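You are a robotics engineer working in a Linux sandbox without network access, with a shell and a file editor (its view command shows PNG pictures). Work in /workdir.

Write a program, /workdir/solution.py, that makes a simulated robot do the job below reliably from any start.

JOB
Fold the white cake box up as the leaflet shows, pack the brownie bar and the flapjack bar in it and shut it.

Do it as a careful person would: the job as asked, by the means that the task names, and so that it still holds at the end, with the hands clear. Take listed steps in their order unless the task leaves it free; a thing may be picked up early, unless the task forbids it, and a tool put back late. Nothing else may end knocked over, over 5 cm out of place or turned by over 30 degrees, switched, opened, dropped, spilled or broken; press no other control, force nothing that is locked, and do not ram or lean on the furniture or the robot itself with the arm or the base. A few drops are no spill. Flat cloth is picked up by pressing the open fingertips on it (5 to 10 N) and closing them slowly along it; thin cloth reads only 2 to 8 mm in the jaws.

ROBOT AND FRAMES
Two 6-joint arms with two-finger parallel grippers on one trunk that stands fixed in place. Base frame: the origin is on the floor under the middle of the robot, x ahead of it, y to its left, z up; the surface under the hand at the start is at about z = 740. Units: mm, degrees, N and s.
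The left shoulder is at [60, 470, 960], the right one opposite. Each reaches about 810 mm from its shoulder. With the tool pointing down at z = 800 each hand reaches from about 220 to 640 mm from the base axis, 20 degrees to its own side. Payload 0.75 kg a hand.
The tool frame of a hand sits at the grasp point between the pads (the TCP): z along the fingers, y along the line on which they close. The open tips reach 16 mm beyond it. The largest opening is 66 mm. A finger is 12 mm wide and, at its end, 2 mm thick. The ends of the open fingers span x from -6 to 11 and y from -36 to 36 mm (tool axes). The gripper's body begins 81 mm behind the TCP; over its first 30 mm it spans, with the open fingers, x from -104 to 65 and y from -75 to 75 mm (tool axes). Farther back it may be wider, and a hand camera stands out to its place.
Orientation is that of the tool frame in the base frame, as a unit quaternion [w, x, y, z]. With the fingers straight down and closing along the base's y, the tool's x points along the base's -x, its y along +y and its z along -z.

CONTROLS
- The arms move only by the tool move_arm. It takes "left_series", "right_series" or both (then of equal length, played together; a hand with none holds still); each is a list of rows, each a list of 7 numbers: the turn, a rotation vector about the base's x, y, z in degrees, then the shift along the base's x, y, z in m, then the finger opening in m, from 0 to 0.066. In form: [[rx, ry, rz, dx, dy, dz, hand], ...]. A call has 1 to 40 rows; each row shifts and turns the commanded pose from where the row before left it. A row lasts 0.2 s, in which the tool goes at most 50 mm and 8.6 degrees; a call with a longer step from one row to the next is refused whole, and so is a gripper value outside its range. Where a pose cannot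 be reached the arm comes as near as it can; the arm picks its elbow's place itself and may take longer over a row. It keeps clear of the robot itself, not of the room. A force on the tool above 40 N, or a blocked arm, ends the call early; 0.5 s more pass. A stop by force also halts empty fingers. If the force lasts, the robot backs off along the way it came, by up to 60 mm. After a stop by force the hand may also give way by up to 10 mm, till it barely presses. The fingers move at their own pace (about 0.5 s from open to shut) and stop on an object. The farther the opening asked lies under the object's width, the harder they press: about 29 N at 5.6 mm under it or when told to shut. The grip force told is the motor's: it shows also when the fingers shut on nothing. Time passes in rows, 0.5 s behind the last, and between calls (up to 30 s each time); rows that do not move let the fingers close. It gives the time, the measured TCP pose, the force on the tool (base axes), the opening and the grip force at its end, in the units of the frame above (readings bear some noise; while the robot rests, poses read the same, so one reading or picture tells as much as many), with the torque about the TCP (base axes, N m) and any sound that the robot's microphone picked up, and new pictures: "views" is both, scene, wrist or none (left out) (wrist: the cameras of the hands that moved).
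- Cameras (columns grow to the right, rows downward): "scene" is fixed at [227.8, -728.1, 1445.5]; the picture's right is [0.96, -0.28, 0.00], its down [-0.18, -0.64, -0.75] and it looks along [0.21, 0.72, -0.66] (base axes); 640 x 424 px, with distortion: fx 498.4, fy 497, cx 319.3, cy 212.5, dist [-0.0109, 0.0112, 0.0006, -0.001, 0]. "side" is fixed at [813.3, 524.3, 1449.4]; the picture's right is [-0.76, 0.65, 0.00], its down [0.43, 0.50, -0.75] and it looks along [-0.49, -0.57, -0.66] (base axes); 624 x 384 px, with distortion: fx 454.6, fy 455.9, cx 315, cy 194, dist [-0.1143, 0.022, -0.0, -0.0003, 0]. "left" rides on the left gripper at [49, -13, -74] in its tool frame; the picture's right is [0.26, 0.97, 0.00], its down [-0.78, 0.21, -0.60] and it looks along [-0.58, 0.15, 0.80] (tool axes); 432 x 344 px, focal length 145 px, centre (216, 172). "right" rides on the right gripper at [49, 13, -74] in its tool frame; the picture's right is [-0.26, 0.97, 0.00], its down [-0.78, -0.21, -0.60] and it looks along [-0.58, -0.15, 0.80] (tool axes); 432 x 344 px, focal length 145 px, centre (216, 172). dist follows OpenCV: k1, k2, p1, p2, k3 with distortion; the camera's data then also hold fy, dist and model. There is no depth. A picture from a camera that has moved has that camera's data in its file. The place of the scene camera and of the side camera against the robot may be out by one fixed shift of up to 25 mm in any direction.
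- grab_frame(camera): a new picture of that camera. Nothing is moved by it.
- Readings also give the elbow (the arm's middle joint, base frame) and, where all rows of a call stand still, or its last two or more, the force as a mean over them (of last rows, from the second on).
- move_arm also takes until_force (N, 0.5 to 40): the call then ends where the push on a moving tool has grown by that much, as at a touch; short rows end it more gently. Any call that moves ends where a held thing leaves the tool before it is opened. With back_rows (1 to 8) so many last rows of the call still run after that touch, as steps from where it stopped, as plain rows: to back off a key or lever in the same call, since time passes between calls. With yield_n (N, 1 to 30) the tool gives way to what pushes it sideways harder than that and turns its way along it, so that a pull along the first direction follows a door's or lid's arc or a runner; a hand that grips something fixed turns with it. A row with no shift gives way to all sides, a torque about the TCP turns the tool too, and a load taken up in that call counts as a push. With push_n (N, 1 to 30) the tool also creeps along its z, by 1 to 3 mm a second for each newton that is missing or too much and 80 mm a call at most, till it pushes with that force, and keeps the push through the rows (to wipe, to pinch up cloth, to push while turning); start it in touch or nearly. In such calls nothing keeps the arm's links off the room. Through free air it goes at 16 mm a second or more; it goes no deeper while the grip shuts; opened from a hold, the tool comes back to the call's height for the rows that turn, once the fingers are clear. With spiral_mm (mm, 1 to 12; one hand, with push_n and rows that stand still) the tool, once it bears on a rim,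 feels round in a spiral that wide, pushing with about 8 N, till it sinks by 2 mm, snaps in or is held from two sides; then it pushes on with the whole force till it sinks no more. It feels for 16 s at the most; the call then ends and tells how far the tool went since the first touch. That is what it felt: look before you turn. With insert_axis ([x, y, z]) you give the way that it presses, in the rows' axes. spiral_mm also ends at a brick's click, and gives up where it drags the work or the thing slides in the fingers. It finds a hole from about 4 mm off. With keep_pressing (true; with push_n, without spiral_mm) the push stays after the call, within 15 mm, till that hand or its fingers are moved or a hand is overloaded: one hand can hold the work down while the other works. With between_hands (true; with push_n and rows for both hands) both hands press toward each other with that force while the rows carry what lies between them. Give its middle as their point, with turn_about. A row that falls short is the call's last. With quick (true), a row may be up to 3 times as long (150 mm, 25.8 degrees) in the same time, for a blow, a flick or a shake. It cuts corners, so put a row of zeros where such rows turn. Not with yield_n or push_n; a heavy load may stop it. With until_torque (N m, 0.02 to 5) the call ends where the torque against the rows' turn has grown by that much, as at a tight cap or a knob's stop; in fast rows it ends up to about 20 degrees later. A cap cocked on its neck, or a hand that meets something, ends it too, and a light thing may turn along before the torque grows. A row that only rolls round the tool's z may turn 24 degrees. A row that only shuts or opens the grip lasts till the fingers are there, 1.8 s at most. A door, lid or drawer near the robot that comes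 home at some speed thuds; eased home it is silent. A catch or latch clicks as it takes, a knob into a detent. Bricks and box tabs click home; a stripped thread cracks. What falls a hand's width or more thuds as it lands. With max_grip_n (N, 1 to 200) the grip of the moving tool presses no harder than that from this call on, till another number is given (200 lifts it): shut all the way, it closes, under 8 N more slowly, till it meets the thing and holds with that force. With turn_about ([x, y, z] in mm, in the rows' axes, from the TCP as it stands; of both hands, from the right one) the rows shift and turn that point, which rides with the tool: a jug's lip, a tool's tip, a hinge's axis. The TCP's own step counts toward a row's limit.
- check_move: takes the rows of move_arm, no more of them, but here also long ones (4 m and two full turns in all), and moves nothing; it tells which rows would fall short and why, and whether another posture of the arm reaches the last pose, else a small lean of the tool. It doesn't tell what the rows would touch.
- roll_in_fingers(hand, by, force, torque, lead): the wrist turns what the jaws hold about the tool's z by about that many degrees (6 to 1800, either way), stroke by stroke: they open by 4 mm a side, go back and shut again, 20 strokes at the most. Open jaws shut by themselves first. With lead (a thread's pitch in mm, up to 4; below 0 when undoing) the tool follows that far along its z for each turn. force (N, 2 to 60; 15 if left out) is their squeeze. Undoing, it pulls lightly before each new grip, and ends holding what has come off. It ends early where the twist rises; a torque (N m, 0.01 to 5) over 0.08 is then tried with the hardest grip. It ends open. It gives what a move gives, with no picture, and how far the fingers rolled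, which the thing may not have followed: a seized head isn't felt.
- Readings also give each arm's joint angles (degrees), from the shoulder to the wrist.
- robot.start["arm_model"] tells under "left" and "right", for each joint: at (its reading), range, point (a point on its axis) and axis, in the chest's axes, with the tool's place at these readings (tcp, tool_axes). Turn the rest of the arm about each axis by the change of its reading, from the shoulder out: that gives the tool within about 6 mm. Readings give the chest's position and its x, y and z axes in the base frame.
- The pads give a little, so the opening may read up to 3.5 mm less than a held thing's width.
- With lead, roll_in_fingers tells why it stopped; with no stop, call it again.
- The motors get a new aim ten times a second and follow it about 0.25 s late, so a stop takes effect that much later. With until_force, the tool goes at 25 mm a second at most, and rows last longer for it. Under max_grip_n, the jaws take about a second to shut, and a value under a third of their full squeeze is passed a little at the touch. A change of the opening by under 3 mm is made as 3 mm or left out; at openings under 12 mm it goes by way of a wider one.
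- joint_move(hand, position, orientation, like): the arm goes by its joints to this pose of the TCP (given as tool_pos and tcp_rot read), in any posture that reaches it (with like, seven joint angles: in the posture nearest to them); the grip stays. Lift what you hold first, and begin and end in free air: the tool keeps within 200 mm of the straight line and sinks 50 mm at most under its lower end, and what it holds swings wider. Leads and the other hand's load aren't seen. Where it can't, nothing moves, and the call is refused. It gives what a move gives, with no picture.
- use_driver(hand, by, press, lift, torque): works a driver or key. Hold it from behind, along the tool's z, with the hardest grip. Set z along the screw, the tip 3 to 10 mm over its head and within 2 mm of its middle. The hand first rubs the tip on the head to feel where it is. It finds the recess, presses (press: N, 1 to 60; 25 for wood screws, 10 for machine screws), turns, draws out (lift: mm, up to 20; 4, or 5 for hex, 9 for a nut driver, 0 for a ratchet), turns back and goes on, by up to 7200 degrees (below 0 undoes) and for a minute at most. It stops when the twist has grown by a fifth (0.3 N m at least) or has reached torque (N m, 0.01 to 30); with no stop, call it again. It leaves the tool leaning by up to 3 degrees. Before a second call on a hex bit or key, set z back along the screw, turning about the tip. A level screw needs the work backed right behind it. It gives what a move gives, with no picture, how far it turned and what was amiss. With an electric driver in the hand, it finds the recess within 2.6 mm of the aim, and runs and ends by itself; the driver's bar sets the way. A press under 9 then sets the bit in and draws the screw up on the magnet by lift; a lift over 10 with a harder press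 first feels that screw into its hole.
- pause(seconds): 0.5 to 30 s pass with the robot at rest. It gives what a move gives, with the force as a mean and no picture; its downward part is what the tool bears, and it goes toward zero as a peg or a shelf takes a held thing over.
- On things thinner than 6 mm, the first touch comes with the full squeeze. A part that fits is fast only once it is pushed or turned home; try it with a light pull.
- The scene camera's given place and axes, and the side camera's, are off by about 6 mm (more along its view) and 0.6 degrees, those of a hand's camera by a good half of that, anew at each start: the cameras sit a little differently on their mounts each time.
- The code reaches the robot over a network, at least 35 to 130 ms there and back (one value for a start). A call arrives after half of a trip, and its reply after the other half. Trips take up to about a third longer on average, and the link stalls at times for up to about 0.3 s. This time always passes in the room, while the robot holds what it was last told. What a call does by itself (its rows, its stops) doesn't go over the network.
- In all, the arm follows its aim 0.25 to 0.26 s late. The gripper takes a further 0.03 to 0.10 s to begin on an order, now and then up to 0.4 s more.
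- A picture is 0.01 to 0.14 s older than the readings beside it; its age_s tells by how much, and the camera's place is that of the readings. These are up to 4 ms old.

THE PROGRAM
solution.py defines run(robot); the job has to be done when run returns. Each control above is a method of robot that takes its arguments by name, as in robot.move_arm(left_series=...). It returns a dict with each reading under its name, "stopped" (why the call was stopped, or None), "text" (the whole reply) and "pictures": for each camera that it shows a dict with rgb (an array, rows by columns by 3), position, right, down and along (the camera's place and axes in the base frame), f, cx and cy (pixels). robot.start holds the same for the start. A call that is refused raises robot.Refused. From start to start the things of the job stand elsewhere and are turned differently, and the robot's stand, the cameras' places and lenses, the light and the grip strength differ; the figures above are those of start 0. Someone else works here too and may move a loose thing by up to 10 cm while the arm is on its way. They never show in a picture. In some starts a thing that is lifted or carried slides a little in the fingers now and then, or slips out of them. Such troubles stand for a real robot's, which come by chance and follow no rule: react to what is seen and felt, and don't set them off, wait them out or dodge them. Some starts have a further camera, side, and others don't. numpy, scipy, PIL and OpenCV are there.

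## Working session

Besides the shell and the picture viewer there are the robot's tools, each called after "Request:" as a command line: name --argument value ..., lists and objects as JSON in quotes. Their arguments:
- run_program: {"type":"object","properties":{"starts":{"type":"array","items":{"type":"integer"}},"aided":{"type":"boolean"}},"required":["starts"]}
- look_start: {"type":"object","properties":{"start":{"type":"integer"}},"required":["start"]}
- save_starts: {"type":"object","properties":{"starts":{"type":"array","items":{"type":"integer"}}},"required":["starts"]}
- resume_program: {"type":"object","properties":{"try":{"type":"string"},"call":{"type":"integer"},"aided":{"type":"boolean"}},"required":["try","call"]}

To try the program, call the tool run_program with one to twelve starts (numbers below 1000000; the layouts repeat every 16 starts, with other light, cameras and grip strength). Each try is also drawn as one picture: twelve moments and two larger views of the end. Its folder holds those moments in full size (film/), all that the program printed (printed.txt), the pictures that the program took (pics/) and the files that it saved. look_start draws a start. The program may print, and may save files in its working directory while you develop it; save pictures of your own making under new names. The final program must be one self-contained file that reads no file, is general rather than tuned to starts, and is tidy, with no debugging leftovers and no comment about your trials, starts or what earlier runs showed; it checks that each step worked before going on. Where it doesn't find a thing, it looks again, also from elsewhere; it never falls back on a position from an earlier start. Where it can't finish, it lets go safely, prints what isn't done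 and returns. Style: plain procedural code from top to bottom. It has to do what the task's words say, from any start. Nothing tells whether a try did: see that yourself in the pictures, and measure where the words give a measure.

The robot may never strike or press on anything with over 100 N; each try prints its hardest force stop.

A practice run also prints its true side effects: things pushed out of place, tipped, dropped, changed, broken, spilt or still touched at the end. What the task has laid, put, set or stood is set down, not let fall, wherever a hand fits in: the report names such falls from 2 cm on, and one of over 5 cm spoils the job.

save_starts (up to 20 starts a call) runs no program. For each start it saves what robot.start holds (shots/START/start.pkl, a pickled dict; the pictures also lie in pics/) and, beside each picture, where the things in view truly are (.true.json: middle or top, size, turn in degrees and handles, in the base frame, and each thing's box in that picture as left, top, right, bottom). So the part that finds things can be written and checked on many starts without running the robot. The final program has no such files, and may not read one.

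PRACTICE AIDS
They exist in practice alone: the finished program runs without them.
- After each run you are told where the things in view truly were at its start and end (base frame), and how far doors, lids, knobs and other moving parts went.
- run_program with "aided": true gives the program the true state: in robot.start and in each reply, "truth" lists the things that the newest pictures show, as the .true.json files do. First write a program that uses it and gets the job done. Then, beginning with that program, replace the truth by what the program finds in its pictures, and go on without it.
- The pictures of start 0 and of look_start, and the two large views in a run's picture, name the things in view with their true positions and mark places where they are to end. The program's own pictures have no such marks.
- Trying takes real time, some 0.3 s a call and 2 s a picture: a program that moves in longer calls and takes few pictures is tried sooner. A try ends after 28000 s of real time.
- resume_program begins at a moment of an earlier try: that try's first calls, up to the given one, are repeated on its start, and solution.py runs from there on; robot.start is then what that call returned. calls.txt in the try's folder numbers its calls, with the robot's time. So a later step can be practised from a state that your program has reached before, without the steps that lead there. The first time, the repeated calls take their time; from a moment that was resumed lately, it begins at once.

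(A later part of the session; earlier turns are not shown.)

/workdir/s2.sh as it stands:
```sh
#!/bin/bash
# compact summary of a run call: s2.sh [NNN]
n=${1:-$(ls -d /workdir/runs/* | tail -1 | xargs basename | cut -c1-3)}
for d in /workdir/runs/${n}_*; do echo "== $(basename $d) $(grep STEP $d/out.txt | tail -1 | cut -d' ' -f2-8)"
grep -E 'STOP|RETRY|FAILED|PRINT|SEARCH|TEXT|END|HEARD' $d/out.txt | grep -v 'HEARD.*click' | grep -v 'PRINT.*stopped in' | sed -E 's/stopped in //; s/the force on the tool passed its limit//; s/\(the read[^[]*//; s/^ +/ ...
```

Request:
run_program --starts '[111,112,113,114,115,116,117,118]' --aided true

```text
start 111: the program ran to its end; ended at 1088 s after 555 calls; force stops 0; side effects: none; picture: runs/097_start111/film.png
truly, at the start (base frame, mm): white cake box middle [448.0, -91.0, 741.0], turned -178.0 degrees; brownie bar middle [321.0, 173.0, 749.0], turned -9.0 degrees; white cake box inside top [448.0, -93.0, 743.0], turned -178.0 degrees; flapjack bar middle [585.0, 151.0, 749.0], turned -30.0 degrees; white cake box inner wall middle [442.0, 81.0, 741.0], turned to -0.0 degrees (shut 90.0, open 0.0); white cake box wall top middle [443.0, 52.0, 741.0], turned to -0.0 degrees (shut 90.0, open 0.0); white cake box front wall middle [444.0, 22.0, 741.0], turned to -0.0 degrees (shut 90.0, open 0.0); white cake box right front ear middle [336.0, 17.0, 741.0], turned to -0.0 degrees (shut 90.0, open 0.0); white cake box right side middle [340.0, -95.0, 741.0], turned to -0.0 degrees (shut 90.0, open 0.0); white cake box right back ear middle [344.0, -208.0, 741.0], turned to 0.0 degrees (shut 90.0, open 0.0); white cake box left front ear middle [552.0, 25.0, 741.0], turned to -0.0 degrees (shut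 90.0, open 0.0); white cake box back wall middle [452.0, -205.0, 741.0], turned to -0.0 degrees (shut 90.0, open 0.0); white cake box right lid wing middle [359.0, -319.0, 741.0], turned to 0.0 degrees (shut 90.0, open 0.0); white cake box lid middle [456.0, -313.0, 741.0], turned to 0.0 degrees (shut 90.0, open 0.0); white cake box left side middle [556.0, -88.0, 741.0], turned to -0.0 degrees (shut 90.0, open 0.0); white cake box left back ear middle [560.0, -200.0, 741.0], turned to 0.0 degrees (shut 90.0, open 0.0)
truly, at the end (base frame, mm): white cake box middle [396.0, 92.0, 741.0], turned 180.0 degrees; brownie bar middle [390.0, 112.0, 752.0], turned -90.0 degrees; white cake box inside top [396.0, 90.0, 743.0], turned 180.0 degrees; flapjack bar middle [397.0, 50.0, 752.0], turned 90.0 degrees; white cake box wall top middle [396.0, 175.0, 794.0], turned to 92.3 degrees (shut 90.0, open 0.0); white cake box right front ear middle [344.0, 175.0, 768.0], turned to 89.6 degrees (shut 90.0, open 0.0); white cake box front wall middle [396.0, 178.0, 768.0], turned to 89.5 degrees (shut 90.0, open 0.0); white cake box inner wall middle [396.0, 171.0, 768.0], turned to 86.9 degrees (shut 90.0, open 0.0); white cake box lid flap middle [396.0, 167.0, 773.0], turned to 87.5 degrees (shut 90.0, open 0.0); white cake box left front ear middle [448.0, 175.0, 767.0], turned to 89.6 degrees (shut 90.0, open 0.0); white cake box lid middle [396.0, 85.0, 795.0], turned to 92.3 degrees (shut 90.0, open 0.0); white cake box right lid wing middle [320.0, 88.0, 774.0], turned to 93.3 degrees (shut 90.0, open 0.0); white cake box right side middle [314.0, 92.0, 768.0], turned to 89.6 degrees (shut 90.0, open 0.0); white cake box left lid wing middle [469.0, 88.0, 774.0], turned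 to 100.5 degrees (shut 90.0, open 0.0); white cake box left side middle [477.0, 91.0, 768.0], turned to 91.4 degrees (shut 90.0, open 0.0); white cake box right back ear middle [343.0, 9.0, 768.0], turned to 90.0 degrees (shut 90.0, open 0.0)
truly, parts that move: white cake box inner wall turns from 90 (shut) to 0 (open) degrees: -0 at the start, -0 to 111.5 on the way, 86.9 at the end; white cake box wall top turns from 90 (shut) to 0 (open) degrees: -0 at the start, -0.1 to 97.3 on the way, 92.3 at the end; white cake box front wall turns from 90 (shut) to 0 (open) degrees: -0 at the start, -0.1 to 90.6 on the way, 89.5 at the end; white cake box right front ear turns from 90 (shut) to 0 (open) degrees: -0 at the start, -66.3 to 149.7 on the way, 89.6 at the end; white cake box right side turns from 90 (shut) to 0 (open) degrees: -0 at the start, -0 to 157.2 on the way, 89.6 at the end; white cake box right back ear turns from 90 (shut) to 0 (open) degrees: 0 at the start, -66.3 to 157.3 on the way, 90 at the end; white cake box left front ear turns from 90 (shut) to 0 (open) degrees: -0 at the start, -65.8 to 150.5 on the way, 89.6 at the end; white cake box back wall turns from 90 (shut) to 0 (open) degrees: -0 at the start, -0.7 to 90.5 on the way, 87.7 at the end

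start 112: the program ran to its end; ended at 1141 s after 588 calls; force stops 0; side effects: none; picture: runs/097_start112/film.png
truly, at the start (base frame, mm): white cake box middle [415.0, -58.0, 741.0], turned -161.0 degrees; brownie bar middle [340.0, 301.0, 749.0], turned -92.0 degrees; white cake box inside top [415.0, -60.0, 743.0], turned -161.0 degrees; flapjack bar middle [527.0, 154.0, 749.0], turned -102.0 degrees; white cake box right side middle [312.0, -94.0, 741.0], turned to -0.0 degrees (shut 90.0, open 0.0); white cake box right back ear middle [349.0, -200.0, 741.0], turned to 0.0 degrees (shut 90.0, open 0.0); white cake box right front ear middle [276.0, 13.0, 741.0], turned to -0.0 degrees (shut 90.0, open 0.0); white cake box back wall middle [452.0, -165.0, 741.0], turned to -0.0 degrees (shut 90.0, open 0.0); white cake box front wall middle [378.0, 49.0, 741.0], turned to -0.0 degrees (shut 90.0, open 0.0); white cake box wall top middle [368.0, 77.0, 741.0], turned to -0.0 degrees (shut 90.0, open 0.0); white cake box left side middle [517.0, -23.0, 741.0], turned to -0.0 degrees (shut 90.0, open 0.0); white cake box inner wall middle [358.0, 105.0, 741.0], turned to -0.0 degrees (shut 90.0, open 0.0); white cake box left back ear middle [553.0, -130.0, 741.0], turned to 0.0 degrees (shut 90.0, open 0.0); white cake box left front ear middle [480.0, 83.0, 741.0], turned to -0.0 degrees (shut 90.0, open 0.0); white cake box right lid wing middle [396.0, -303.0, 741.0], turned to 0.0 degrees (shut 90.0, open 0.0); white cake box lid middle [487.0, -268.0, 741.0], turned to 0.0 degrees (shut 90.0, open 0.0)
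truly, at the end (base frame, mm): white cake box middle [396.0, 100.0, 741.0], turned 178.0 degrees; brownie bar middle [396.0, 122.0, 752.0], turned -92.0 degrees; white cake box inside top [396.0, 99.0, 743.0], turned 178.0 degrees; flapjack bar middle [396.0, 56.0, 752.0], turned -92.0 degrees; white cake box wall top middle [399.0, 184.0, 794.0], turned to 94.8 degrees (shut 90.0, open 0.0); white cake box right front ear middle [346.0, 185.0, 768.0], turned to 89.6 degrees (shut 90.0, open 0.0); white cake box front wall middle [399.0, 187.0, 768.0], turned to 89.5 degrees (shut 90.0, open 0.0); white cake box inner wall middle [398.0, 181.0, 768.0], turned to 85.6 degrees (shut 90.0, open 0.0); white cake box lid flap middle [398.0, 176.0, 772.0], turned to 86.0 degrees (shut 90.0, open 0.0); white cake box left front ear middle [451.0, 182.0, 768.0], turned to 89.6 degrees (shut 90.0, open 0.0); white cake box lid middle [396.0, 93.0, 794.0], turned to 92.5 degrees (shut 90.0, open 0.0); white cake box right lid wing middle [320.0, 99.0, 774.0], turned to 93.5 degrees (shut 90.0, open 0.0); white cake box right side middle [315.0, 103.0, 768.0], turned to 89.9 degrees (shut 90.0, open 0.0); white cake box left lid wing middle [470.0, 95.0, 774.0], turned to 99.7 degrees (shut 90.0, open 0.0); white cake box left side middle [478.0, 98.0, 768.0], turned to 90.1 degrees (shut 90.0, open 0.0); white cake box right back ear middle [342.0, 18.0, 768.0], turned to 89.6 degrees (shut 90.0, open 0.0)
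truly, parts that move: white cake box right side turns from 90 (shut) to 0 (open) degrees: -0 at the start, -0 to 154.9 on the way, 89.9 at the end; white cake box right back ear turns from 90 (shut) to 0 (open) degrees: 0 at the start, -58.8 to 158.1 on the way, 89.6 at the end; white cake box right front ear turns from 90 (shut) to 0 (open) degrees: -0 at the start, -58.9 to 149.1 on the way, 89.6 at the end; white cake box back wall turns from 90 (shut) to 0 (open) degrees: -0 at the start, -0.8 to 90.5 on the way, 87.6 at the end; white cake box front wall turns from 90 (shut) to 0 (open) degrees: -0 at the start, -0.1 to 90.6 on the way, 89.5 at the end; white cake box wall top turns from 90 (shut) to 0 (open) degrees: -0 at the start, -0.1 to 97.7 on the way, 94.8 at the end; white cake box left side turns from 90 (shut) to 0 (open) degrees: -0 at the start, -0 to 157.9 on the way, 90.1 at the end; white cake box inner wall turns from 90 (shut) to 0 (open) degrees: -0 at the start, -0 to 110.8 on the way, 85.6 at the end

start 113: the program ran to its end; ended at 1098 s after 583 calls; force stops 0; side effects: none; picture: runs/097_start113/film.png
truly, at the start (base frame, mm): white cake box middle [371.0, -75.0, 741.0], turned -154.0 degrees; brownie bar middle [486.0, 333.0, 749.0], turned 47.0 degrees; white cake box inside top [372.0, -77.0, 743.0], turned -154.0 degrees; flapjack bar middle [413.0, 185.0, 749.0], turned 79.0 degrees; white cake box right side middle [274.0, -122.0, 741.0], turned to -0.0 degrees (shut 90.0, open 0.0); white cake box back wall middle [420.0, -177.0, 741.0], turned to -0.0 degrees (shut 90.0, open 0.0); white cake box right back ear middle [323.0, -224.0, 741.0], turned to 0.0 degrees (shut 90.0, open 0.0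); white cake box front wall middle [322.0, 27.0, 741.0], turned to -0.0 degrees (shut 90.0, open 0.0); white cake box right front ear middle [225.0, -21.0, 741.0], turned to -0.0 degrees (shut 90.0, open 0.0); white cake box left side middle [468.0, -28.0, 741.0], turned to -0.0 degrees (shut 90.0, open 0.0); white cake box wall top middle [309.0, 53.0, 741.0], turned to -0.0 degrees (shut 90.0, open 0.0); white cake box left back ear middle [517.0, -130.0, 741.0], turned to 0.0 degrees (shut 90.0, open 0.0); white cake box inner wall middle [296.0, 80.0, 741.0], turned to -0.0 degrees (shut 90.0, open 0.0); white cake box left front ear middle [419.0, 73.0, 741.0], turned to -0.0 degrees (shut 90.0, open 0.0); white cake box lid middle [467.0, -275.0, 741.0], turned to 0.0 degrees (shut 90.0, open 0.0); white cake box right lid wing middle [381.0, -320.0, 741.0], turned to 0.0 degrees (shut 90.0, open 0.0)
truly, at the end (base frame, mm): white cake box middle [393.0, 99.0, 741.0], turned 179.0 degrees; brownie bar middle [394.0, 119.0, 752.0], turned 89.0 degrees; white cake box inside top [393.0, 97.0, 743.0], turned 179.0 degrees; flapjack bar middle [393.0, 58.0, 752.0], turned 89.0 degrees; white cake box wall top middle [394.0, 182.0, 794.0], turned to 91.0 degrees (shut 90.0, open 0.0); white cake box right front ear middle [342.0, 183.0, 768.0], turned to 89.6 degrees (shut 90.0, open 0.0); white cake box front wall middle [394.0, 186.0, 768.0], turned to 89.5 degrees (shut 90.0, open 0.0); white cake box lid flap middle [394.0, 174.0, 773.0], turned to 87.6 degrees (shut 90.0, open 0.0); white cake box inner wall middle [394.0, 179.0, 768.0], turned to 88.2 degrees (shut 90.0, open 0.0); white cake box left front ear middle [445.0, 182.0, 767.0], turned to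 89.6 degrees (shut 90.0, open 0.0); white cake box lid middle [393.0, 92.0, 795.0], turned to 92.1 degrees (shut 90.0, open 0.0); white cake box right lid wing middle [316.0, 96.0, 774.0], turned to 91.8 degrees (shut 90.0, open 0.0); white cake box right side middle [311.0, 100.0, 768.0], turned to 89.9 degrees (shut 90.0, open 0.0); white cake box left lid wing middle [466.0, 94.0, 775.0], turned to 101.3 degrees (shut 90.0, open 0.0); white cake box left side middle [474.0, 98.0, 768.0], turned to 91.3 degrees (shut 90.0, open 0.0); white cake box right back ear middle [340.0, 16.0, 768.0], turned to 90.0 degrees (shut 90.0, open 0.0)
truly, parts that move: white cake box right side turns from 90 (shut) to 0 (open) degrees: -0 at the start, -0 to 156 on the way, 89.9 at the end; white cake box back wall turns from 90 (shut) to 0 (open) degrees: -0 at the start, -0.5 to 90.5 on the way, 87.6 at the end; white cake box right back ear turns from 90 (shut) to 0 (open) degrees: 0 at the start, -62.4 to 157.7 on the way, 90 at the end; white cake box front wall turns from 90 (shut) to 0 (open) degrees: -0 at the start, -0.1 to 90.5 on the way, 89.5 at the end; white cake box right front ear turns from 90 (shut) to 0 (open) degrees: -0 at the start, -62.5 to 148 on the way, 89.6 at the end; white cake box left side turns from 90 (shut) to 0 (open) degrees: -0 at the start, -0 to 156.5 on the way, 91.3 at the end; white cake box wall top turns from 90 (shut) to 0 (open) degrees: -0 at the start, -0 to 98.1 on the way, 91 at the end; white cake box left back ear turns from 90 (shut) to 0 (open) degrees: 0 at the start, -63.5 to 159.2 on the way, 89.6 at the end

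start 114: the program ran to its end; ended at 1166 s after 611 calls; force stops 0; side effects: none; picture: runs/097_start114/film.png
truly, at the start (base frame, mm): white cake box middle [419.0, -128.0, 741.0], turned -157.0 degrees; brownie bar middle [305.0, 115.0, 749.0], turned -108.0 degrees; white cake box inside top [419.0, -130.0, 743.0], turned -157.0 degrees; flapjack bar middle [523.0, 226.0, 749.0], turned -178.0 degrees; white cake box back wall middle [463.0, -233.0, 741.0], turned to -0.0 degrees (shut 90.0, open 0.0); white cake box right back ear middle [363.0, -274.0, 741.0], turned to 0.0 degrees (shut 90.0, open 0.0); white cake box right side middle [319.0, -171.0, 741.0], turned to -0.0 degrees (shut 90.0, open 0.0); white cake box inner wall middle [351.0, 30.0, 741.0], turned to -0.0 degrees (shut 90.0, open 0.0); white cake box lid middle [506.0, -332.0, 741.0], turned to 0.0 degrees (shut 90.0, open 0.0); white cake box wall top middle [362.0, 3.0, 741.0], turned to -0.0 degrees (shut 90.0, open 0.0); white cake box right lid wing middle [417.0, -373.0, 741.0], turned to 0.0 degrees (shut 90.0, open 0.0); white cake box left back ear middle [562.0, -189.0, 741.0], turned to 0.0 degrees (shut 90.0, open 0.0); white cake box left front ear middle [474.0, 18.0, 741.0], turned to -0.0 degrees (shut 90.0, open 0.0); white cake box front wall middle [374.0, -24.0, 741.0], turned to -0.0 degrees (shut 90.0, open 0.0); white cake box left side middle [518.0, -86.0, 741.0], turned to -0.0 degrees (shut 90.0, open 0.0); white cake box right front ear middle [275.0, -67.0, 741.0], turned to -0.0 degrees (shut 90.0, open 0.0)
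truly, at the end (base frame, mm): white cake box middle [382.0, 94.0, 741.0], turned 179.0 degrees; brownie bar middle [380.0, 120.0, 752.0], turned -91.0 degrees; white cake box inside top [382.0, 93.0, 743.0], turned 179.0 degrees; flapjack bar middle [382.0, 56.0, 752.0], turned -91.0 degrees; white cake box wall top middle [383.0, 178.0, 795.0], turned to 87.0 degrees (shut 90.0, open 0.0); white cake box right front ear middle [331.0, 178.0, 768.0], turned to 89.6 degrees (shut 90.0, open 0.0); white cake box front wall middle [383.0, 181.0, 768.0], turned to 89.5 degrees (shut 90.0, open 0.0); white cake box inner wall middle [383.0, 174.0, 769.0], turned to 92.4 degrees (shut 90.0, open 0.0); white cake box lid flap middle [383.0, 170.0, 773.0], turned to 87.8 degrees (shut 90.0, open 0.0); white cake box lid middle [382.0, 87.0, 795.0], turned to 91.9 degrees (shut 90.0, open 0.0); white cake box right lid wing middle [307.0, 92.0, 774.0], turned to 95.4 degrees (shut 90.0, open 0.0); white cake box right side middle [301.0, 95.0, 768.0], turned to 89.4 degrees (shut 90.0, open 0.0); white cake box left lid wing middle [456.0, 90.0, 774.0], turned to 98.2 degrees (shut 90.0, open 0.0); white cake box left side middle [463.0, 93.0, 768.0], turned to 91.3 degrees (shut 90.0, open 0.0); white cake box right back ear middle [329.0, 13.0, 768.0], turned to 92.8 degrees (shut 90.0, open 0.0); white cake box back wall middle [381.0, 7.0, 768.0], turned to 88.0 degrees (shut 90.0, open 0.0)
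truly, parts that move: white cake box back wall turns from 90 (shut) to 0 (open) degrees: -0 at the start, -0.5 to 90.7 on the way, 88 at the end; white cake box right back ear turns from 90 (shut) to 0 (open) degrees: 0 at the start, -63.5 to 163.8 on the way, 92.8 at the end; white cake box right side turns from 90 (shut) to 0 (open) degrees: -0 at the start, -0 to 156.3 on the way, 89.4 at the end; white cake box inner wall turns from 90 (shut) to 0 (open) degrees: -0 at the start, -0 to 119.6 on the way, 92.4 at the end; white cake box lid turns from 90 (shut) to 0 (open) degrees: 0 at the start, -0.1 to 91.9 on the way, 91.9 at the end; white cake box wall top turns from 90 (shut) to 0 (open) degrees: -0 at the start, -0.1 to 91.7 on the way, 87 at the end; white cake box right lid wing turns from 90 (shut) to 0 (open) degrees: 0 at the start, 0 to 160.5 on the way, 95.4 at the end; white cake box left back ear turns from 90 (shut) to 0 (open) degrees: 0 at the start, -70.4 to 162.3 on the way, 94.3 at the end

start 115: the program ran to its end; ended at 1168 s after 610 calls; force stops 1, the hardest at 40 N; side effects: none; picture: runs/097_start115/film.png
truly, at the start (base frame, mm): white cake box middle [361.0, -89.0, 741.0], turned -163.0 degrees; brownie bar middle [331.0, 212.0, 749.0], turned 78.0 degrees; white cake box inside top [361.0, -90.0, 743.0], turned -163.0 degrees; flapjack bar middle [466.0, 150.0, 749.0], turned 61.0 degrees; white cake box inner wall middle [311.0, 77.0, 741.0], turned to -0.0 degrees (shut 90.0, open 0.0); white cake box wall top middle [320.0, 48.0, 741.0], turned to -0.0 degrees (shut 90.0, open 0.0); white cake box left front ear middle [432.0, 50.0, 741.0], turned to -0.0 degrees (shut 90.0, open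 0.0); white cake box front wall middle [328.0, 20.0, 741.0], turned to -0.0 degrees (shut 90.0, open 0.0); white cake box right side middle [257.0, -120.0, 741.0], turned to -0.0 degrees (shut 90.0, open 0.0); white cake box right front ear middle [225.0, -12.0, 741.0], turned to -0.0 degrees (shut 90.0, open 0.0); white cake box left side middle [464.0, -58.0, 741.0], turned to -0.0 degrees (shut 90.0, open 0.0); white cake box right back ear middle [290.0, -228.0, 741.0], turned to 0.0 degrees (shut 90.0, open 0.0); white cake box back wall middle [393.0, -197.0, 741.0], turned to -0.0 degrees (shut 90.0, open 0.0); white cake box left back ear middle [497.0, -166.0, 741.0], turned to 0.0 degrees (shut 90.0, open 0.0); white cake box right lid wing middle [332.0, -332.0, 741.0], turned to 0.0 degrees (shut 90.0, open 0.0); white cake box lid middle [424.0, -301.0, 741.0], turned to 0.0 degrees (shut 90.0, open 0.0)
truly, at the end (base frame, mm): white cake box middle [393.0, 99.0, 741.0], turned 180.0 degrees; brownie bar middle [395.0, 120.0, 752.0], turned 89.0 degrees; white cake box inside top [393.0, 98.0, 743.0], turned 180.0 degrees; flapjack bar middle [395.0, 59.0, 752.0], turned 90.0 degrees; white cake box wall top middle [394.0, 183.0, 795.0], turned to 88.2 degrees (shut 90.0, open 0.0); white cake box right front ear middle [341.0, 183.0, 768.0], turned to 89.6 degrees (shut 90.0, open 0.0); white cake box front wall middle [394.0, 186.0, 768.0], turned to 89.5 degrees (shut 90.0, open 0.0); white cake box lid flap middle [394.0, 174.0, 774.0], turned to 87.7 degrees (shut 90.0, open 0.0); white cake box inner wall middle [394.0, 179.0, 769.0], turned to 91.0 degrees (shut 90.0, open 0.0); white cake box left front ear middle [445.0, 182.0, 767.0],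 turned to 89.6 degrees (shut 90.0, open 0.0); white cake box lid middle [393.0, 92.0, 795.0], turned to 92.0 degrees (shut 90.0, open 0.0); white cake box right lid wing middle [318.0, 96.0, 774.0], turned to 94.5 degrees (shut 90.0, open 0.0); white cake box right side middle [312.0, 100.0, 768.0], turned to 89.9 degrees (shut 90.0, open 0.0); white cake box left lid wing middle [466.0, 95.0, 775.0], turned to 100.7 degrees (shut 90.0, open 0.0); white cake box left side middle [474.0, 99.0, 768.0], turned to 91.3 degrees (shut 90.0, open 0.0); white cake box right back ear middle [340.0, 16.0, 768.0], turned to 90.0 degrees (shut 90.0, open 0.0)
truly, parts that move: white cake box inner wall turns from 90 (shut) to 0 (open) degrees: -0 at the start, -0 to 111.3 on the way, 91 at the end; white cake box wall top turns from 90 (shut) to 0 (open) degrees: -0 at the start, -0 to 97.5 on the way, 88.2 at the end; white cake box left front ear turns from 90 (shut) to 0 (open) degrees: -0 at the start, -64.7 to 149.3 on the way, 89.6 at the end; white cake box front wall turns from 90 (shut) to 0 (open) degrees: -0 at the start, -0.1 to 90.6 on the way, 89.5 at the end; white cake box right side turns from 90 (shut) to 0 (open) degrees: -0 at the start, -0 to 154.5 on the way, 89.9 at the end; white cake box right front ear turns from 90 (shut) to 0 (open) degrees: -0 at the start, -57.5 to 150.5 on the way, 89.6 at the end; white cake box left side turns from 90 (shut) to 0 (open) degrees: -0 at the start, -0 to 156.8 on the way, 91.3 at the end; white cake box right back ear turns from 90 (shut) to 0 (open) degrees: 0 at the start, -57.5 to 159.2 on the way, 90 at the end

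start 116: the program ran to its end; ended at 1213 s after 642 calls; force stops 0; side effects: none; picture: runs/097_start116/film.png
truly, at the start (base frame, mm): white cake box middle [449.0, -41.0, 741.0], turned 150.0 degrees; brownie bar middle [270.0, 239.0, 749.0], turned -120.0 degrees; white cake box inside top [448.0, -42.0, 743.0], turned 150.0 degrees; flapjack bar middle [476.0, 199.0, 749.0], turned 111.0 degrees; white cake box right back ear middle [300.0, -84.0, 741.0], turned to 0.0 degrees (shut 90.0, open 0.0); white cake box back wall middle [393.0, -139.0, 741.0], turned to -0.0 degrees (shut 90.0, open 0.0); white cake box right side middle [356.0, 13.0, 741.0], turned to -0.0 degrees (shut 90.0, open 0.0); white cake box right lid wing middle [253.0, -187.0, 741.0], turned to 0.0 degrees (shut 90.0, open 0.0); white cake box lid middle [339.0, -233.0, 741.0], turned to 0.0 degrees (shut 90.0, open 0.0); white cake box left back ear middle [487.0, -192.0, 741.0], turned to 0.0 degrees (shut 90.0, open 0.0); white cake box right front ear middle [412.0, 111.0, 741.0], turned to -0.0 degrees (shut 90.0, open 0.0); white cake box left side middle [543.0, -95.0, 741.0], turned to -0.0 degrees (shut 90.0, open 0.0); white cake box left lid wing middle [422.0, -284.0, 741.0], turned to 0.0 degrees (shut 90.0, open 0.0); white cake box front wall middle [506.0, 58.0, 741.0], turned to -0.0 degrees (shut 90.0, open 0.0); white cake box lid flap middle [288.0, -322.0, 741.0], turned to 0.0 degrees (shut 90.0, open 0.0); white cake box inner wall middle [535.0, 109.0, 741.0], turned to -0.0 degrees (shut 90.0, open 0.0)
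truly, at the end (base frame, mm): white cake box middle [396.0, 99.0, 741.0], turned 180.0 degrees; brownie bar middle [395.0, 121.0, 752.0], turned -90.0 degrees; flapjack bar middle [397.0, 58.0, 752.0], turned 90.0 degrees; white cake box wall top middle [396.0, 183.0, 794.0], turned to 92.1 degrees (shut 90.0, open 0.0); white cake box front wall middle [396.0, 186.0, 768.0], turned to 89.5 degrees (shut 90.0, open 0.0); white cake box lid flap middle [396.0, 174.0, 773.0], turned to 87.9 degrees (shut 90.0, open 0.0); white cake box inner wall middle [396.0, 179.0, 768.0], turned to 87.1 degrees (shut 90.0, open 0.0); white cake box left front ear middle [448.0, 182.0, 768.0], turned to 89.6 degrees (shut 90.0, open 0.0); white cake box lid middle [396.0, 92.0, 795.0], turned to 91.8 degrees (shut 90.0, open 0.0); white cake box right lid wing middle [320.0, 96.0, 774.0], turned to 93.2 degrees (shut 90.0, open 0.0); white cake box right side middle [314.0, 99.0, 768.0], turned to 90.0 degrees (shut 90.0, open 0.0); white cake box left lid wing middle [469.0, 95.0, 775.0], turned to 100.3 degrees (shut 90.0, open 0.0); white cake box left side middle [477.0, 99.0, 768.0], turned to 89.7 degrees (shut 90.0, open 0.0); white cake box right back ear middle [343.0, 17.0, 768.0], turned to 91.3 degrees (shut 90.0, open 0.0); white cake box back wall middle [396.0, 11.0, 768.0], turned to 87.8 degrees (shut 90.0, open 0.0); white cake box left back ear middle [448.0, 17.0, 768.0], turned to 92.1 degrees (shut 90.0, open 0.0)
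truly, parts that move: white cake box right back ear turns from 90 (shut) to 0 (open) degrees: 0 at the start, -64.5 to 157.5 on the way, 91.3 at the end; white cake box back wall turns from 90 (shut) to 0 (open) degrees: -0 at the start, -0.6 to 90.5 on the way, 87.8 at the end; white cake box right side turns from 90 (shut) to 0 (open) degrees: -0 at the start, -0 to 156.6 on the way, 90 at the end; white cake box right lid wing turns from 90 (shut) to 0 (open) degrees: 0 at the start, 0 to 156.8 on the way, 93.2 at the end; white cake box lid turns from 90 (shut) to 0 (open) degrees: 0 at the start, -0.1 to 91.8 on the way, 91.8 at the end; white cake box left back ear turns from 90 (shut) to 0 (open) degrees: 0 at the start, -59.2 to 159.4 on the way, 92.1 at the end; white cake box right front ear turns from 90 (shut) to 0 (open) degrees: -0 at the start, -64.5 to 149.8 on the way, 89.6 at the end; white cake box left side turns from 90 (shut) to 0 (open) degrees: -0 at the start, -0 to 155.2 on the way, 89.7 at the end

start 117: the program ran to its end; ended at 1393 s after 870 calls; force stops 0; side effects: none; picture: runs/097_start117/film.png
truly, at the start (base frame, mm): white cake box middle [409.0, -111.0, 741.0], turned -175.0 degrees; brownie bar middle [314.0, 228.0, 749.0], turned 164.0 degrees; white cake box inside top [410.0, -112.0, 743.0], turned -175.0 degrees; flapjack bar middle [477.0, 253.0, 749.0], turned 139.0 degrees; white cake box right front ear middle [292.0, -7.0, 741.0], turned to -0.0 degrees (shut 90.0, open 0.0); white cake box right side middle [302.0, -120.0, 741.0], turned to -0.0 degrees (shut 90.0, open 0.0); white cake box inner wall middle [395.0, 61.0, 741.0], turned to -0.0 degrees (shut 90.0, open 0.0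); white cake box wall top middle [397.0, 32.0, 741.0], turned to -0.0 degrees (shut 90.0, open 0.0); white cake box front wall middle [400.0, 2.0, 741.0], turned to -0.0 degrees (shut 90.0, open 0.0); white cake box right back ear middle [311.0, -232.0, 741.0], turned to 0.0 degrees (shut 90.0, open 0.0); white cake box left front ear middle [508.0, 11.0, 741.0], turned to -0.0 degrees (shut 90.0, open 0.0); white cake box back wall middle [419.0, -223.0, 741.0], turned to -0.0 degrees (shut 90.0, open 0.0); white cake box left side middle [517.0, -101.0, 741.0], turned to -0.0 degrees (shut 90.0, open 0.0); white cake box right lid wing middle [331.0, -343.0, 741.0], turned to 0.0 degrees (shut 90.0, open 0.0); white cake box left back ear middle [527.0, -214.0, 741.0], turned to 0.0 degrees (shut 90.0, open 0.0); white cake box lid middle [428.0, -331.0, 741.0], turned to 0.0 degrees (shut 90.0, open 0.0)
truly, at the end (base frame, mm): white cake box middle [379.0, 106.0, 741.0], turned -179.0 degrees; brownie bar middle [379.0, 132.0, 752.0], turned 91.0 degrees; white cake box inside top [379.0, 104.0, 743.0], turned -179.0 degrees; flapjack bar middle [383.0, 68.0, 752.0], turned 91.0 degrees; white cake box wall top middle [379.0, 190.0, 794.0], turned to 92.4 degrees (shut 90.0, open 0.0); white cake box right front ear middle [326.0, 189.0, 768.0], turned to 89.6 degrees (shut 90.0, open 0.0); white cake box front wall middle [379.0, 193.0, 768.0], turned to 89.5 degrees (shut 90.0, open 0.0); white cake box inner wall middle [379.0, 186.0, 768.0], turned to 86.9 degrees (shut 90.0, open 0.0); white cake box lid flap middle [379.0, 181.0, 771.0], turned to 86.9 degrees (shut 90.0, open 0.0); white cake box left front ear middle [430.0, 190.0, 767.0], turned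 to 89.6 degrees (shut 90.0, open 0.0); white cake box lid middle [379.0, 99.0, 794.0], turned to 92.8 degrees (shut 90.0, open 0.0); white cake box right lid wing middle [304.0, 102.0, 773.0], turned to 93.5 degrees (shut 90.0, open 0.0); white cake box right side middle [298.0, 105.0, 768.0], turned to 89.7 degrees (shut 90.0, open 0.0); white cake box left lid wing middle [453.0, 103.0, 773.0], turned to 99.0 degrees (shut 90.0, open 0.0); white cake box left side middle [460.0, 107.0, 768.0], turned to 91.1 degrees (shut 90.0, open 0.0); white cake box right back ear middle [328.0, 22.0, 768.0], turned to 90.0 degrees (shut 90.0, open 0.0)
truly, parts that move: white cake box right front ear turns from 90 (shut) to 0 (open) degrees: -0 at the start, -54.3 to 149.3 on the way, 89.6 at the end; white cake box right side turns from 90 (shut) to 0 (open) degrees: -0 at the start, -0 to 153.5 on the way, 89.7 at the end; white cake box inner wall turns from 90 (shut) to 0 (open) degrees: -0 at the start, -0 to 117.5 on the way, 86.9 at the end; white cake box wall top turns from 90 (shut) to 0 (open) degrees: -0 at the start, -0 to 94.7 on the way, 92.4 at the end; white cake box front wall turns from 90 (shut) to 0 (open) degrees: -0 at the start, -0.1 to 90.5 on the way, 89.5 at the end; white cake box right back ear turns from 90 (shut) to 0 (open) degrees: 0 at the start, -54.3 to 158.5 on the way, 90 at the end; white cake box left front ear turns from 90 (shut) to 0 (open) degrees: -0 at the start, -68.6 to 151.2 on the way, 89.6 at the end; white cake box back wall turns from 90 (shut) to 0 (open) degrees: -0 at the start, -0.5 to 90.5 on the way, 87.7 at the end

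start 118: the program ran to its end; ended at 1173 s after 620 calls; force stops 0; side effects: none; picture: runs/097_start118/film.png
truly, at the start (base frame, mm): white cake box middle [420.0, -283.0, 741.0], turned 141.0 degrees; brownie bar middle [363.0, 2.0, 749.0], turned -87.0 degrees; white cake box inside top [419.0, -285.0, 743.0], turned 141.0 degrees; flapjack bar middle [526.0, -28.0, 749.0], turned 71.0 degrees; white cake box right back ear middle [265.0, -304.0, 741.0], turned to 0.0 degrees (shut 90.0, open 0.0); white cake box back wall middle [349.0, -372.0, 741.0], turned to -0.0 degrees (shut 90.0, open 0.0); white cake box right side middle [335.0, -216.0, 741.0], turned to -0.0 degrees (shut 90.0, open 0.0); white cake box right lid wing middle [203.0, -398.0, 741.0], turned to 0.0 degrees (shut 90.0, open 0.0); white cake box lid middle [281.0, -456.0, 741.0], turned to 0.0 degrees (shut 90.0, open 0.0); white cake box left back ear middle [434.0, -439.0, 741.0], turned to 0.0 degrees (shut 90.0, open 0.0); white cake box left side middle [504.0, -351.0, 741.0], turned to -0.0 degrees (shut 90.0, open 0.0); white cake box left lid wing middle [355.0, -520.0, 741.0], turned to 0.0 degrees (shut 90.0, open 0.0); white cake box right front ear middle [406.0, -128.0, 741.0], turned to -0.0 degrees (shut 90.0, open 0.0); white cake box front wall middle [491.0, -195.0, 741.0], turned to -0.0 degrees (shut 90.0, open 0.0); leaflet middle [505.0, -550.0, 873.0], turned -132.0 degrees; white cake box lid flap middle [217.0, -537.0, 741.0], turned to 0.0 degrees (shut 90.0, open 0.0)
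truly, at the end (base frame, mm): white cake box middle [397.0, 87.0, 741.0], turned 180.0 degrees; brownie bar middle [395.0, 111.0, 752.0], turned -92.0 degrees; white cake box inside top [397.0, 85.0, 743.0], turned 180.0 degrees; flapjack bar middle [392.0, 49.0, 752.0], turned 90.0 degrees; white cake box wall top middle [398.0, 171.0, 794.0], turned to 94.0 degrees (shut 90.0, open 0.0); white cake box right front ear middle [345.0, 171.0, 768.0], turned to 89.6 degrees (shut 90.0, open 0.0); white cake box front wall middle [398.0, 174.0, 768.0], turned to 89.5 degrees (shut 90.0, open 0.0); white cake box inner wall middle [398.0, 167.0, 768.0], turned to 86.4 degrees (shut 90.0, open 0.0); white cake box lid flap middle [398.0, 163.0, 770.0], turned to 85.1 degrees (shut 90.0, open 0.0); white cake box left front ear middle [450.0, 170.0, 768.0], turned to 89.6 degrees (shut 90.0, open 0.0); leaflet middle [505.0, -550.0, 873.0], turned -132.0 degrees; white cake box lid middle [397.0, 80.0, 793.0], turned to 93.3 degrees (shut 90.0, open 0.0); white cake box right side middle [316.0, 88.0, 768.0], turned to 89.9 degrees (shut 90.0, open 0.0); white cake box right lid wing middle [321.0, 84.0, 772.0], turned to 93.5 degrees (shut 90.0, open 0.0); white cake box left lid wing middle [471.0, 83.0, 773.0], turned to 98.5 degrees (shut 90.0, open 0.0); white cake box left side middle [479.0, 87.0, 768.0], turned to 89.9 degrees (shut 90.0, open 0.0)
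truly, parts that move: white cake box right back ear turns from 90 (shut) to 0 (open) degrees: 0 at the start, -69.2 to 157.8 on the way, 89.5 at the end; white cake box back wall turns from 90 (shut) to 0 (open) degrees: -0 at the start, -0.5 to 90.5 on the way, 87.7 at the end; white cake box right side turns from 90 (shut) to 0 (open) degrees: -0 at the start, -0 to 158.1 on the way, 89.9 at the end; white cake box right lid wing turns from 90 (shut) to 0 (open) degrees: 0 at the start, 0 to 157.9 on the way, 93.5 at the end; white cake box lid turns from 90 (shut) to 0 (open) degrees: 0 at the start, -0.1 to 93.3 on the way, 93.3 at the end; white cake box left back ear turns from 90 (shut) to 0 (open) degrees: 0 at the start, -65.6 to 159.3 on the way, 89.5 at the end; white cake box left side turns from 90 (shut) to 0 (open) degrees: -0 at the start, -0 to 157.1 on the way, 89.9 at the end; white cake box left lid wing turns from 90 (shut) to 0 (open) degrees: 0 at the start, 0 to 166.5 on the way, 98.5 at the end
```

```bash
cd /workdir; ./s2.sh
```

```text
== 097_start111 29 shut ok call 555 t=1087 cpu=3
END RS=90 LS=91 RFE=90 LFE=90 RBE=90 LBE=90 FW=90 WT=92 IW=87 BW=40 LID=92 RW=93 LW=100 LF=88 [-6. 20. 12.] [  1. -42.  12.]
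== 097_start112 29 shut ok call 588 t=1139 cpu=3
RETRY bring_blank 1
RETRY lift_flap RW 1
RETRY lift_flap RW 2
RETRY lift_flap RW 3
END RS=90 LS=90 RFE=90 LFE=90 RBE=90 LBE=90 FW=90 WT=95 IW=86 BW=41 LID=92 RW=94 LW=100 LF=86 [-1. 22. 12.] [  2. -44.  12.]
== 097_start113 29 shut ok call 583 t=1097 cpu=3
RETRY bring_blank 1
RETRY lift_flap RW 1
END RS=90 LS=91 RFE=90 LFE=90 RBE=90 LBE=90 FW=90 WT=91 IW=88 BW=41 LID=92 RW=92 LW=101 LF=88 [ 1. 20. 12.] [  1. -41.  12.]
== 097_start114 29 shut ok call 611 t=1165 cpu=3
RETRY bring_blank 1
STOP 205 fold_ear:1136 row 11 (right hand): the held thing left the tool; the commanded pose is now the mea [ 2. -2.  1.] [ 0. -1.  1.]
RETRY lift_flap RW 1
END RS=89 LS=91 RFE=90 LFE=90 RBE=93 LBE=96 FW=90 WT=87 IW=92 BW=88 LID=92 RW=95 LW=98 LF=88 [-2. 26. 12.] [  1. -38.  12.]
== 097_start115 29 shut ok call 610 t=1167 cpu=3
RETRY bring_blank 1
RETRY lift_flap RW 1
STOP 379 lift_flap:1054 row 2 (right hand):  at 40 N [1. 0. 2.] [ 3.  2. -2.]
SEARCH [386.2 101.   -0.5] -> [386.2  97.   -0.5]
RETRY lift_flap RW 2
END RS=90 LS=91 RFE=90 LFE=90 RBE=90 LBE=90 FW=90 WT=88 IW=91 BW=41 LID=92 RW=94 LW=101 LF=88 [ 2. 21. 12.] [  2. -40.  12.]
== 097_start116 29 shut ok call 642 t=1212 cpu=3
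RETRY bring_blank 1
RETRY lift_flap RW 1
RETRY lift_flap RW 2
RETRY lift_flap RW 3
RETRY lift_flap RW 4
RETRY lift_flap LW 1
END RS=90 LS=90 RFE=90 LFE=90 RBE=91 LBE=92 FW=90 WT=92 IW=87 BW=88 LID=92 RW=93 LW=100 LF=88 [-1. 22. 12.] [  1. -41.  12.]
== 097_start117 29 shut ok call 870 t=1391 cpu=21
PRINT Cut short: the box isn't where it was
SEARCH [389.4 105.    0.3] -> [389.4 101.    0.3]
RETRY stand_lid 1
PRINT Cut short: the box isn't where it was
SEARCH [389.4 101.5   0.2] -> [393.4  93.5  -1. ]
RETRY stand_lid 2
PRINT Cut short: the box isn't where it was
SEARCH [389.6 101.7   0.1] -> [393.6  97.7  -1.1]
RETRY stand_lid 3
PRINT Cut short: the box isn't where it was
SEARCH [389.5 107.7   0.1] -> [389.5  99.7   0.1]
RETRY pack brownie 22 1
PRINT Cut short: the box isn't where it was
SEARCH [389.6 111.2   0.2] -> [393.6  99.2  -1. ]
RETRY pack brownie 22 2
PRINT Cut short: the box isn't where it was
SEARCH [389.2 108.3   0.1] -> [393.2 100.3  -1.1]
RETRY pack brownie 22 3
PRINT Cut short: the box isn't where it was
SEARCH [389.8 109.1   0.1] -> [393.8 101.1  -1.1]
RETRY pack brownie 22 4
PRINT Cut short: the box isn't where it was
SEARCH [389.2 104.6   0.4] -> [389.2 100.6   0.4]
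RETRY pack flapjack -40 1
PRINT Cut short: the box isn't where it was
SEARCH [389.3 106.3   0.2] -> [389.3  98.3   0.2]
RETRY pack flapjack -40 2
PRINT Cut short: the box isn't where it was
SEARCH [389.8 103.8   0.2] -> [389.8  99.8   0.2]
RETRY pack flapjack -40 3
PRINT Cut short: the box isn't where it was
SEARCH [389.4 103.5   0.3] -> [389.4 103.5   0.3]
RETRY pack flapjack -40 4
PRINT Cut short: the box isn't where it was
SEARCH [389.6 106.4   0.1] -> [393.6  98.4  -1.1]
RETRY pack flapjack -40 5
PRINT Cut short: the box isn't where it was
SEARCH [389.3 109.5   0.2] -> [393.3 105.5  -1. ]
RETRY pack flapjack -40 6
PRINT Cut short: the box isn't where it was
SEARCH [389.8 104.1   0.2] -> [389.8  96.1   0.2]
RETRY shut 1
PRINT Cut short: the box isn't where it was
SEARCH [389.8 103.7   0.4] -> [393.8  95.7  -2. ]
RETRY shut 2
PRINT Cut short: the box isn't where it was
SEARCH [389.8 103.9   0.5] -> [393.8  99.9  -1.9]
RETRY shut 3
PRINT Cut short: the box isn't where it was
SEARCH [389.1 104.4   0.4] -> [389.1 104.4   0.4]
RETRY shut 4
PRINT Cut short: the box isn't where it was
SEARCH [386.5 101.5   1. ] -> [394.5  97.5  -1.4]
RETRY shut 5
PRINT Cut short: the box isn't where it was
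SEARCH [386.6 101.    0.9] -> [394.6  97.   -2.7]
RETRY shut 6
PRINT Cut short: the box isn't where it was
SEARCH [386.3 101.6   1. ] -> [394.3 101.6  -1.4]
RETRY shut 7
PRINT Cut short: the box isn't where it was
SEARCH [386.6 100.8   0.9] -> [390.6  92.8  -0.3]
RETRY shut 8
END RS=90 LS=91 RFE=90 LFE=90 RBE=90 LBE=90 FW=90 WT=92 IW=87 BW=41 LID=93 RW=94 LW=99 LF=87 [ 0. 26. 12.] [  3. -38.  12.]
== 097_start118 29 shut ok call 620 t=1172 cpu=3
RETRY bring_blank 1
RETRY bring_blank 2
END RS=90 LS=90 RFE=90 LFE=90 RBE=86 LBE=93 FW=90 WT=94 IW=86 BW=40 LID=93 RW=94 LW=98 LF=85 [-2. 24. 12.] [ -5. -38.  12.]
```

```bash
cd /workdir; grep 'located' runs/097_start117/out.txt | tail -14 | cut -c1-150; cat t11.py
```

```text
  #455 located [391.5 101.7   0.4] dbox [-10.5  -0.7  -0.4] bare 0.000 LF 11/18 | 
  #465 located [391.3 101.2   0.4] dbox [-10.3  -0.2  -0.4] bare 0.011 LF 66/73 | LF=73
  #472 located [391.7 101.5   0.2] dbox [-9.7 -0.5 -0.2] bare 0.000 BW 2/0 LID -1/1 | 
  #480 located [392.5  99.6  -0.1] dbox [-10.5   1.4   0.1] bare 0.066 | 
  #535 located [389.  103.    0.2] dbox [-9.  -1.  -0.2] bare 0.199 BW 43/0 LID 12/8 | WT=91 IW=89 LID=8
  #592 located [389.3 104.5   0.2] dbox [-9.3 -2.5 -0.2] bare 0.194 | 
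  #690 located [389.3 103.3   0.5] dbox [-9.3 -1.3 -0.5] bare 0.198 | 
  #763 located [389.4 103.5   0.4] dbox [-9.4 -1.5 -0.4] bare 0.224 BW 49/41 LID 0/8 | 
  #780 located [389.3 104.    0.4] dbox [-9.3 -2.  -0.4] bare 0.239 BW 49/41 LID 0/8 | 
  #797 located [389.7 103.8   0.3] dbox [-9.7 -1.8 -0.3] bare 0.221 BW 49/41 LID -0/8 | 
  #814 located [389.2 104.    0.5] dbox [-9.2 -2.  -0.5] bare 0.222 BW 49/41 LID 0/8 | 
  #831 located [389.6 103.5   0.5] dbox [-9.6 -1.5 -0.5] bare 0.213 BW 49/41 LID 0/8 | 
  #835 located [386.8 100.1   0.8] dbox [-6.8  1.9 -0.8] bare 0.282 | 
  #869 located [390.1 107.6   0.7] dbox [-11.1  -1.6   0.3] bare 0.014 BW 87/41 LID 91/93 | WT=92 IW=87 LID=93 LF=87
exec(open('lg2.py').read())
V=load(sys.argv[1]); rows=[]
for n in map(int,sys.argv[2:]):
    vs=[vs for m,vs in groups(V) if m==n][0]; nxt=[V[k] for k in sorted(V) if k[0]>n]
    state['folds']=(nxt or vs)[0]['folds']; state['box']=(nxt or vs)[0]['est']; print(state['box'],vs[0]['box'],vs[0]['ang'],{k:round(a) for k,a in state['folds'].items()})
    ims=[]
    for v in vs:
        ot=over_table(v,camera_pose(v))>0
        v['rgb'][v['table']]*=[.6,1,.6]; v['rgb'][v['pale']&ot]*=[.8,.8,1]; im=draw(v,1.2); ims.append(np.pad(im,((0,520-im.shape[0]),(0,0),(0,0))))
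    rows.append(np.hstack(ims))
cv2.imwrite('v/a.png',np.vstack(rows))
```

```bash
cd /workdir; cat lg2.py | head -40; python3 t11.py 097_start117 592 835
```

```text
# offline access to a run's log (new harness)
import pickle,sys,glob
exec(''.join(open(f).read() for f in sorted(glob.glob('/workdir/src/*.py'))))
np.set_printoptions(precision=1,suppress=True,linewidth=250)
exec('\n'.join(l for l in open('/workdir/dev2.py') if l.startswith(('SHORT','NAME'))))
def truth(r):
    t = r.get('truth', [])
    if isinstance(t, dict): t = t['things']
    return {a['name'].replace('white cake box ', '').replace('white cake ', ''): a for a in t}
def load(run,cp='end'):
    state.clear(); state.update(pickle.load(open(f'/workdir/runs/{run}/cp_{cp}.pkl','rb'))[1]); V={}
    for n,r,q,b,f,w in pickle.load(open(f'/workdir/runs/{run}/log.pkl','rb')):
        for h in HANDS: state[h]['q']=q[h]
        t=truth(r); take_readings(r)
        for v in views_in(r):
            v.update(truth=t,est=b,folds=f,where=w,ang={s:t[k]['now'] for k,s in SHORT.items() if k in t})
            if 'box' in t: v['box']=np.r_[t['box']['centre'][:2],(t['box']['yaw']+360)%360-180]
            V[n,v['name']]=v
    return V
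def groups(V):
    """Each look: call, views, and the pose and folds that the program had after it."""
    keys=sorted(V)
    for n,c in keys:
        if c=='scene' and (n+1,'left') in V and (n+2,'right') in V:
            nxt=[V[k] for k in keys if k[0]>n+2]
            yield n+2,[V[n,'scene'],V[n+1,'left'],V[n+2,'right']]
def draw(v,s=2):
    im=cv2.resize((255*(v['rgb']/255)**.7).astype('u1')[...,::-1].copy(),None,fx=s,fy=s)
    for n,(o,A) in folded(state['box'],state['folds']).items():
        for p in project(v,o+BORDERS[n][0]@A.T):
            if abs(p).max()<2000: cv2.circle(im,tuple(((p+.5)*s).astype(int).tolist()),1,(0,0,255),-1)
    return im
[389.3 104.5   0.2] [380. 102.   0.] {'RS': 89.7, 'LS': 91.1, 'RFE': 89.6, 'LFE': 89.6, 'RBE': 90.0, 'FW': 89.5, 'WT': 90.7, 'IW': 88.6, 'LID': 8.1, 'RW': 93.6, 'LW': 99.1, 'LF': 72.9} {('side', -1): 94, ('side', 1): 94, ('ear', -1, -1): 90, ('ear', -1, 1): 85, ('ear', 1, -1): 90, ('ear', 1, 1): 85, 'inner': 90, 'front': 86, 'top': 86, ('wing', -1): 95, ('wing', 1): 103, 'flap': 66, 'back': 43, 'lid': 12}
[386.8 100.1   0.8] [380. 102.   0.] {'RS': 89.7, 'LS': 91.1, 'RFE': 89.6, 'LFE': 89.6, 'RBE': 90.0, 'LBE': 90.0, 'FW': 89.5, 'WT': 90.7, 'IW': 88.6, 'BW': 41.4, 'LW': 99.1, 'LF': 72.9} {('side', -1): 94, ('side', 1): 94, ('ear', -1, -1): 90, ('ear', -1, 1): 85, ('ear', 1, -1): 90, ('ear', 1, 1): 85, 'inner': 90, 'front': 86, 'top': 86, ('wing', -1): 95, ('wing', 1): 103, 'flap': 87, 'back': 88, 'lid': 92}
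```

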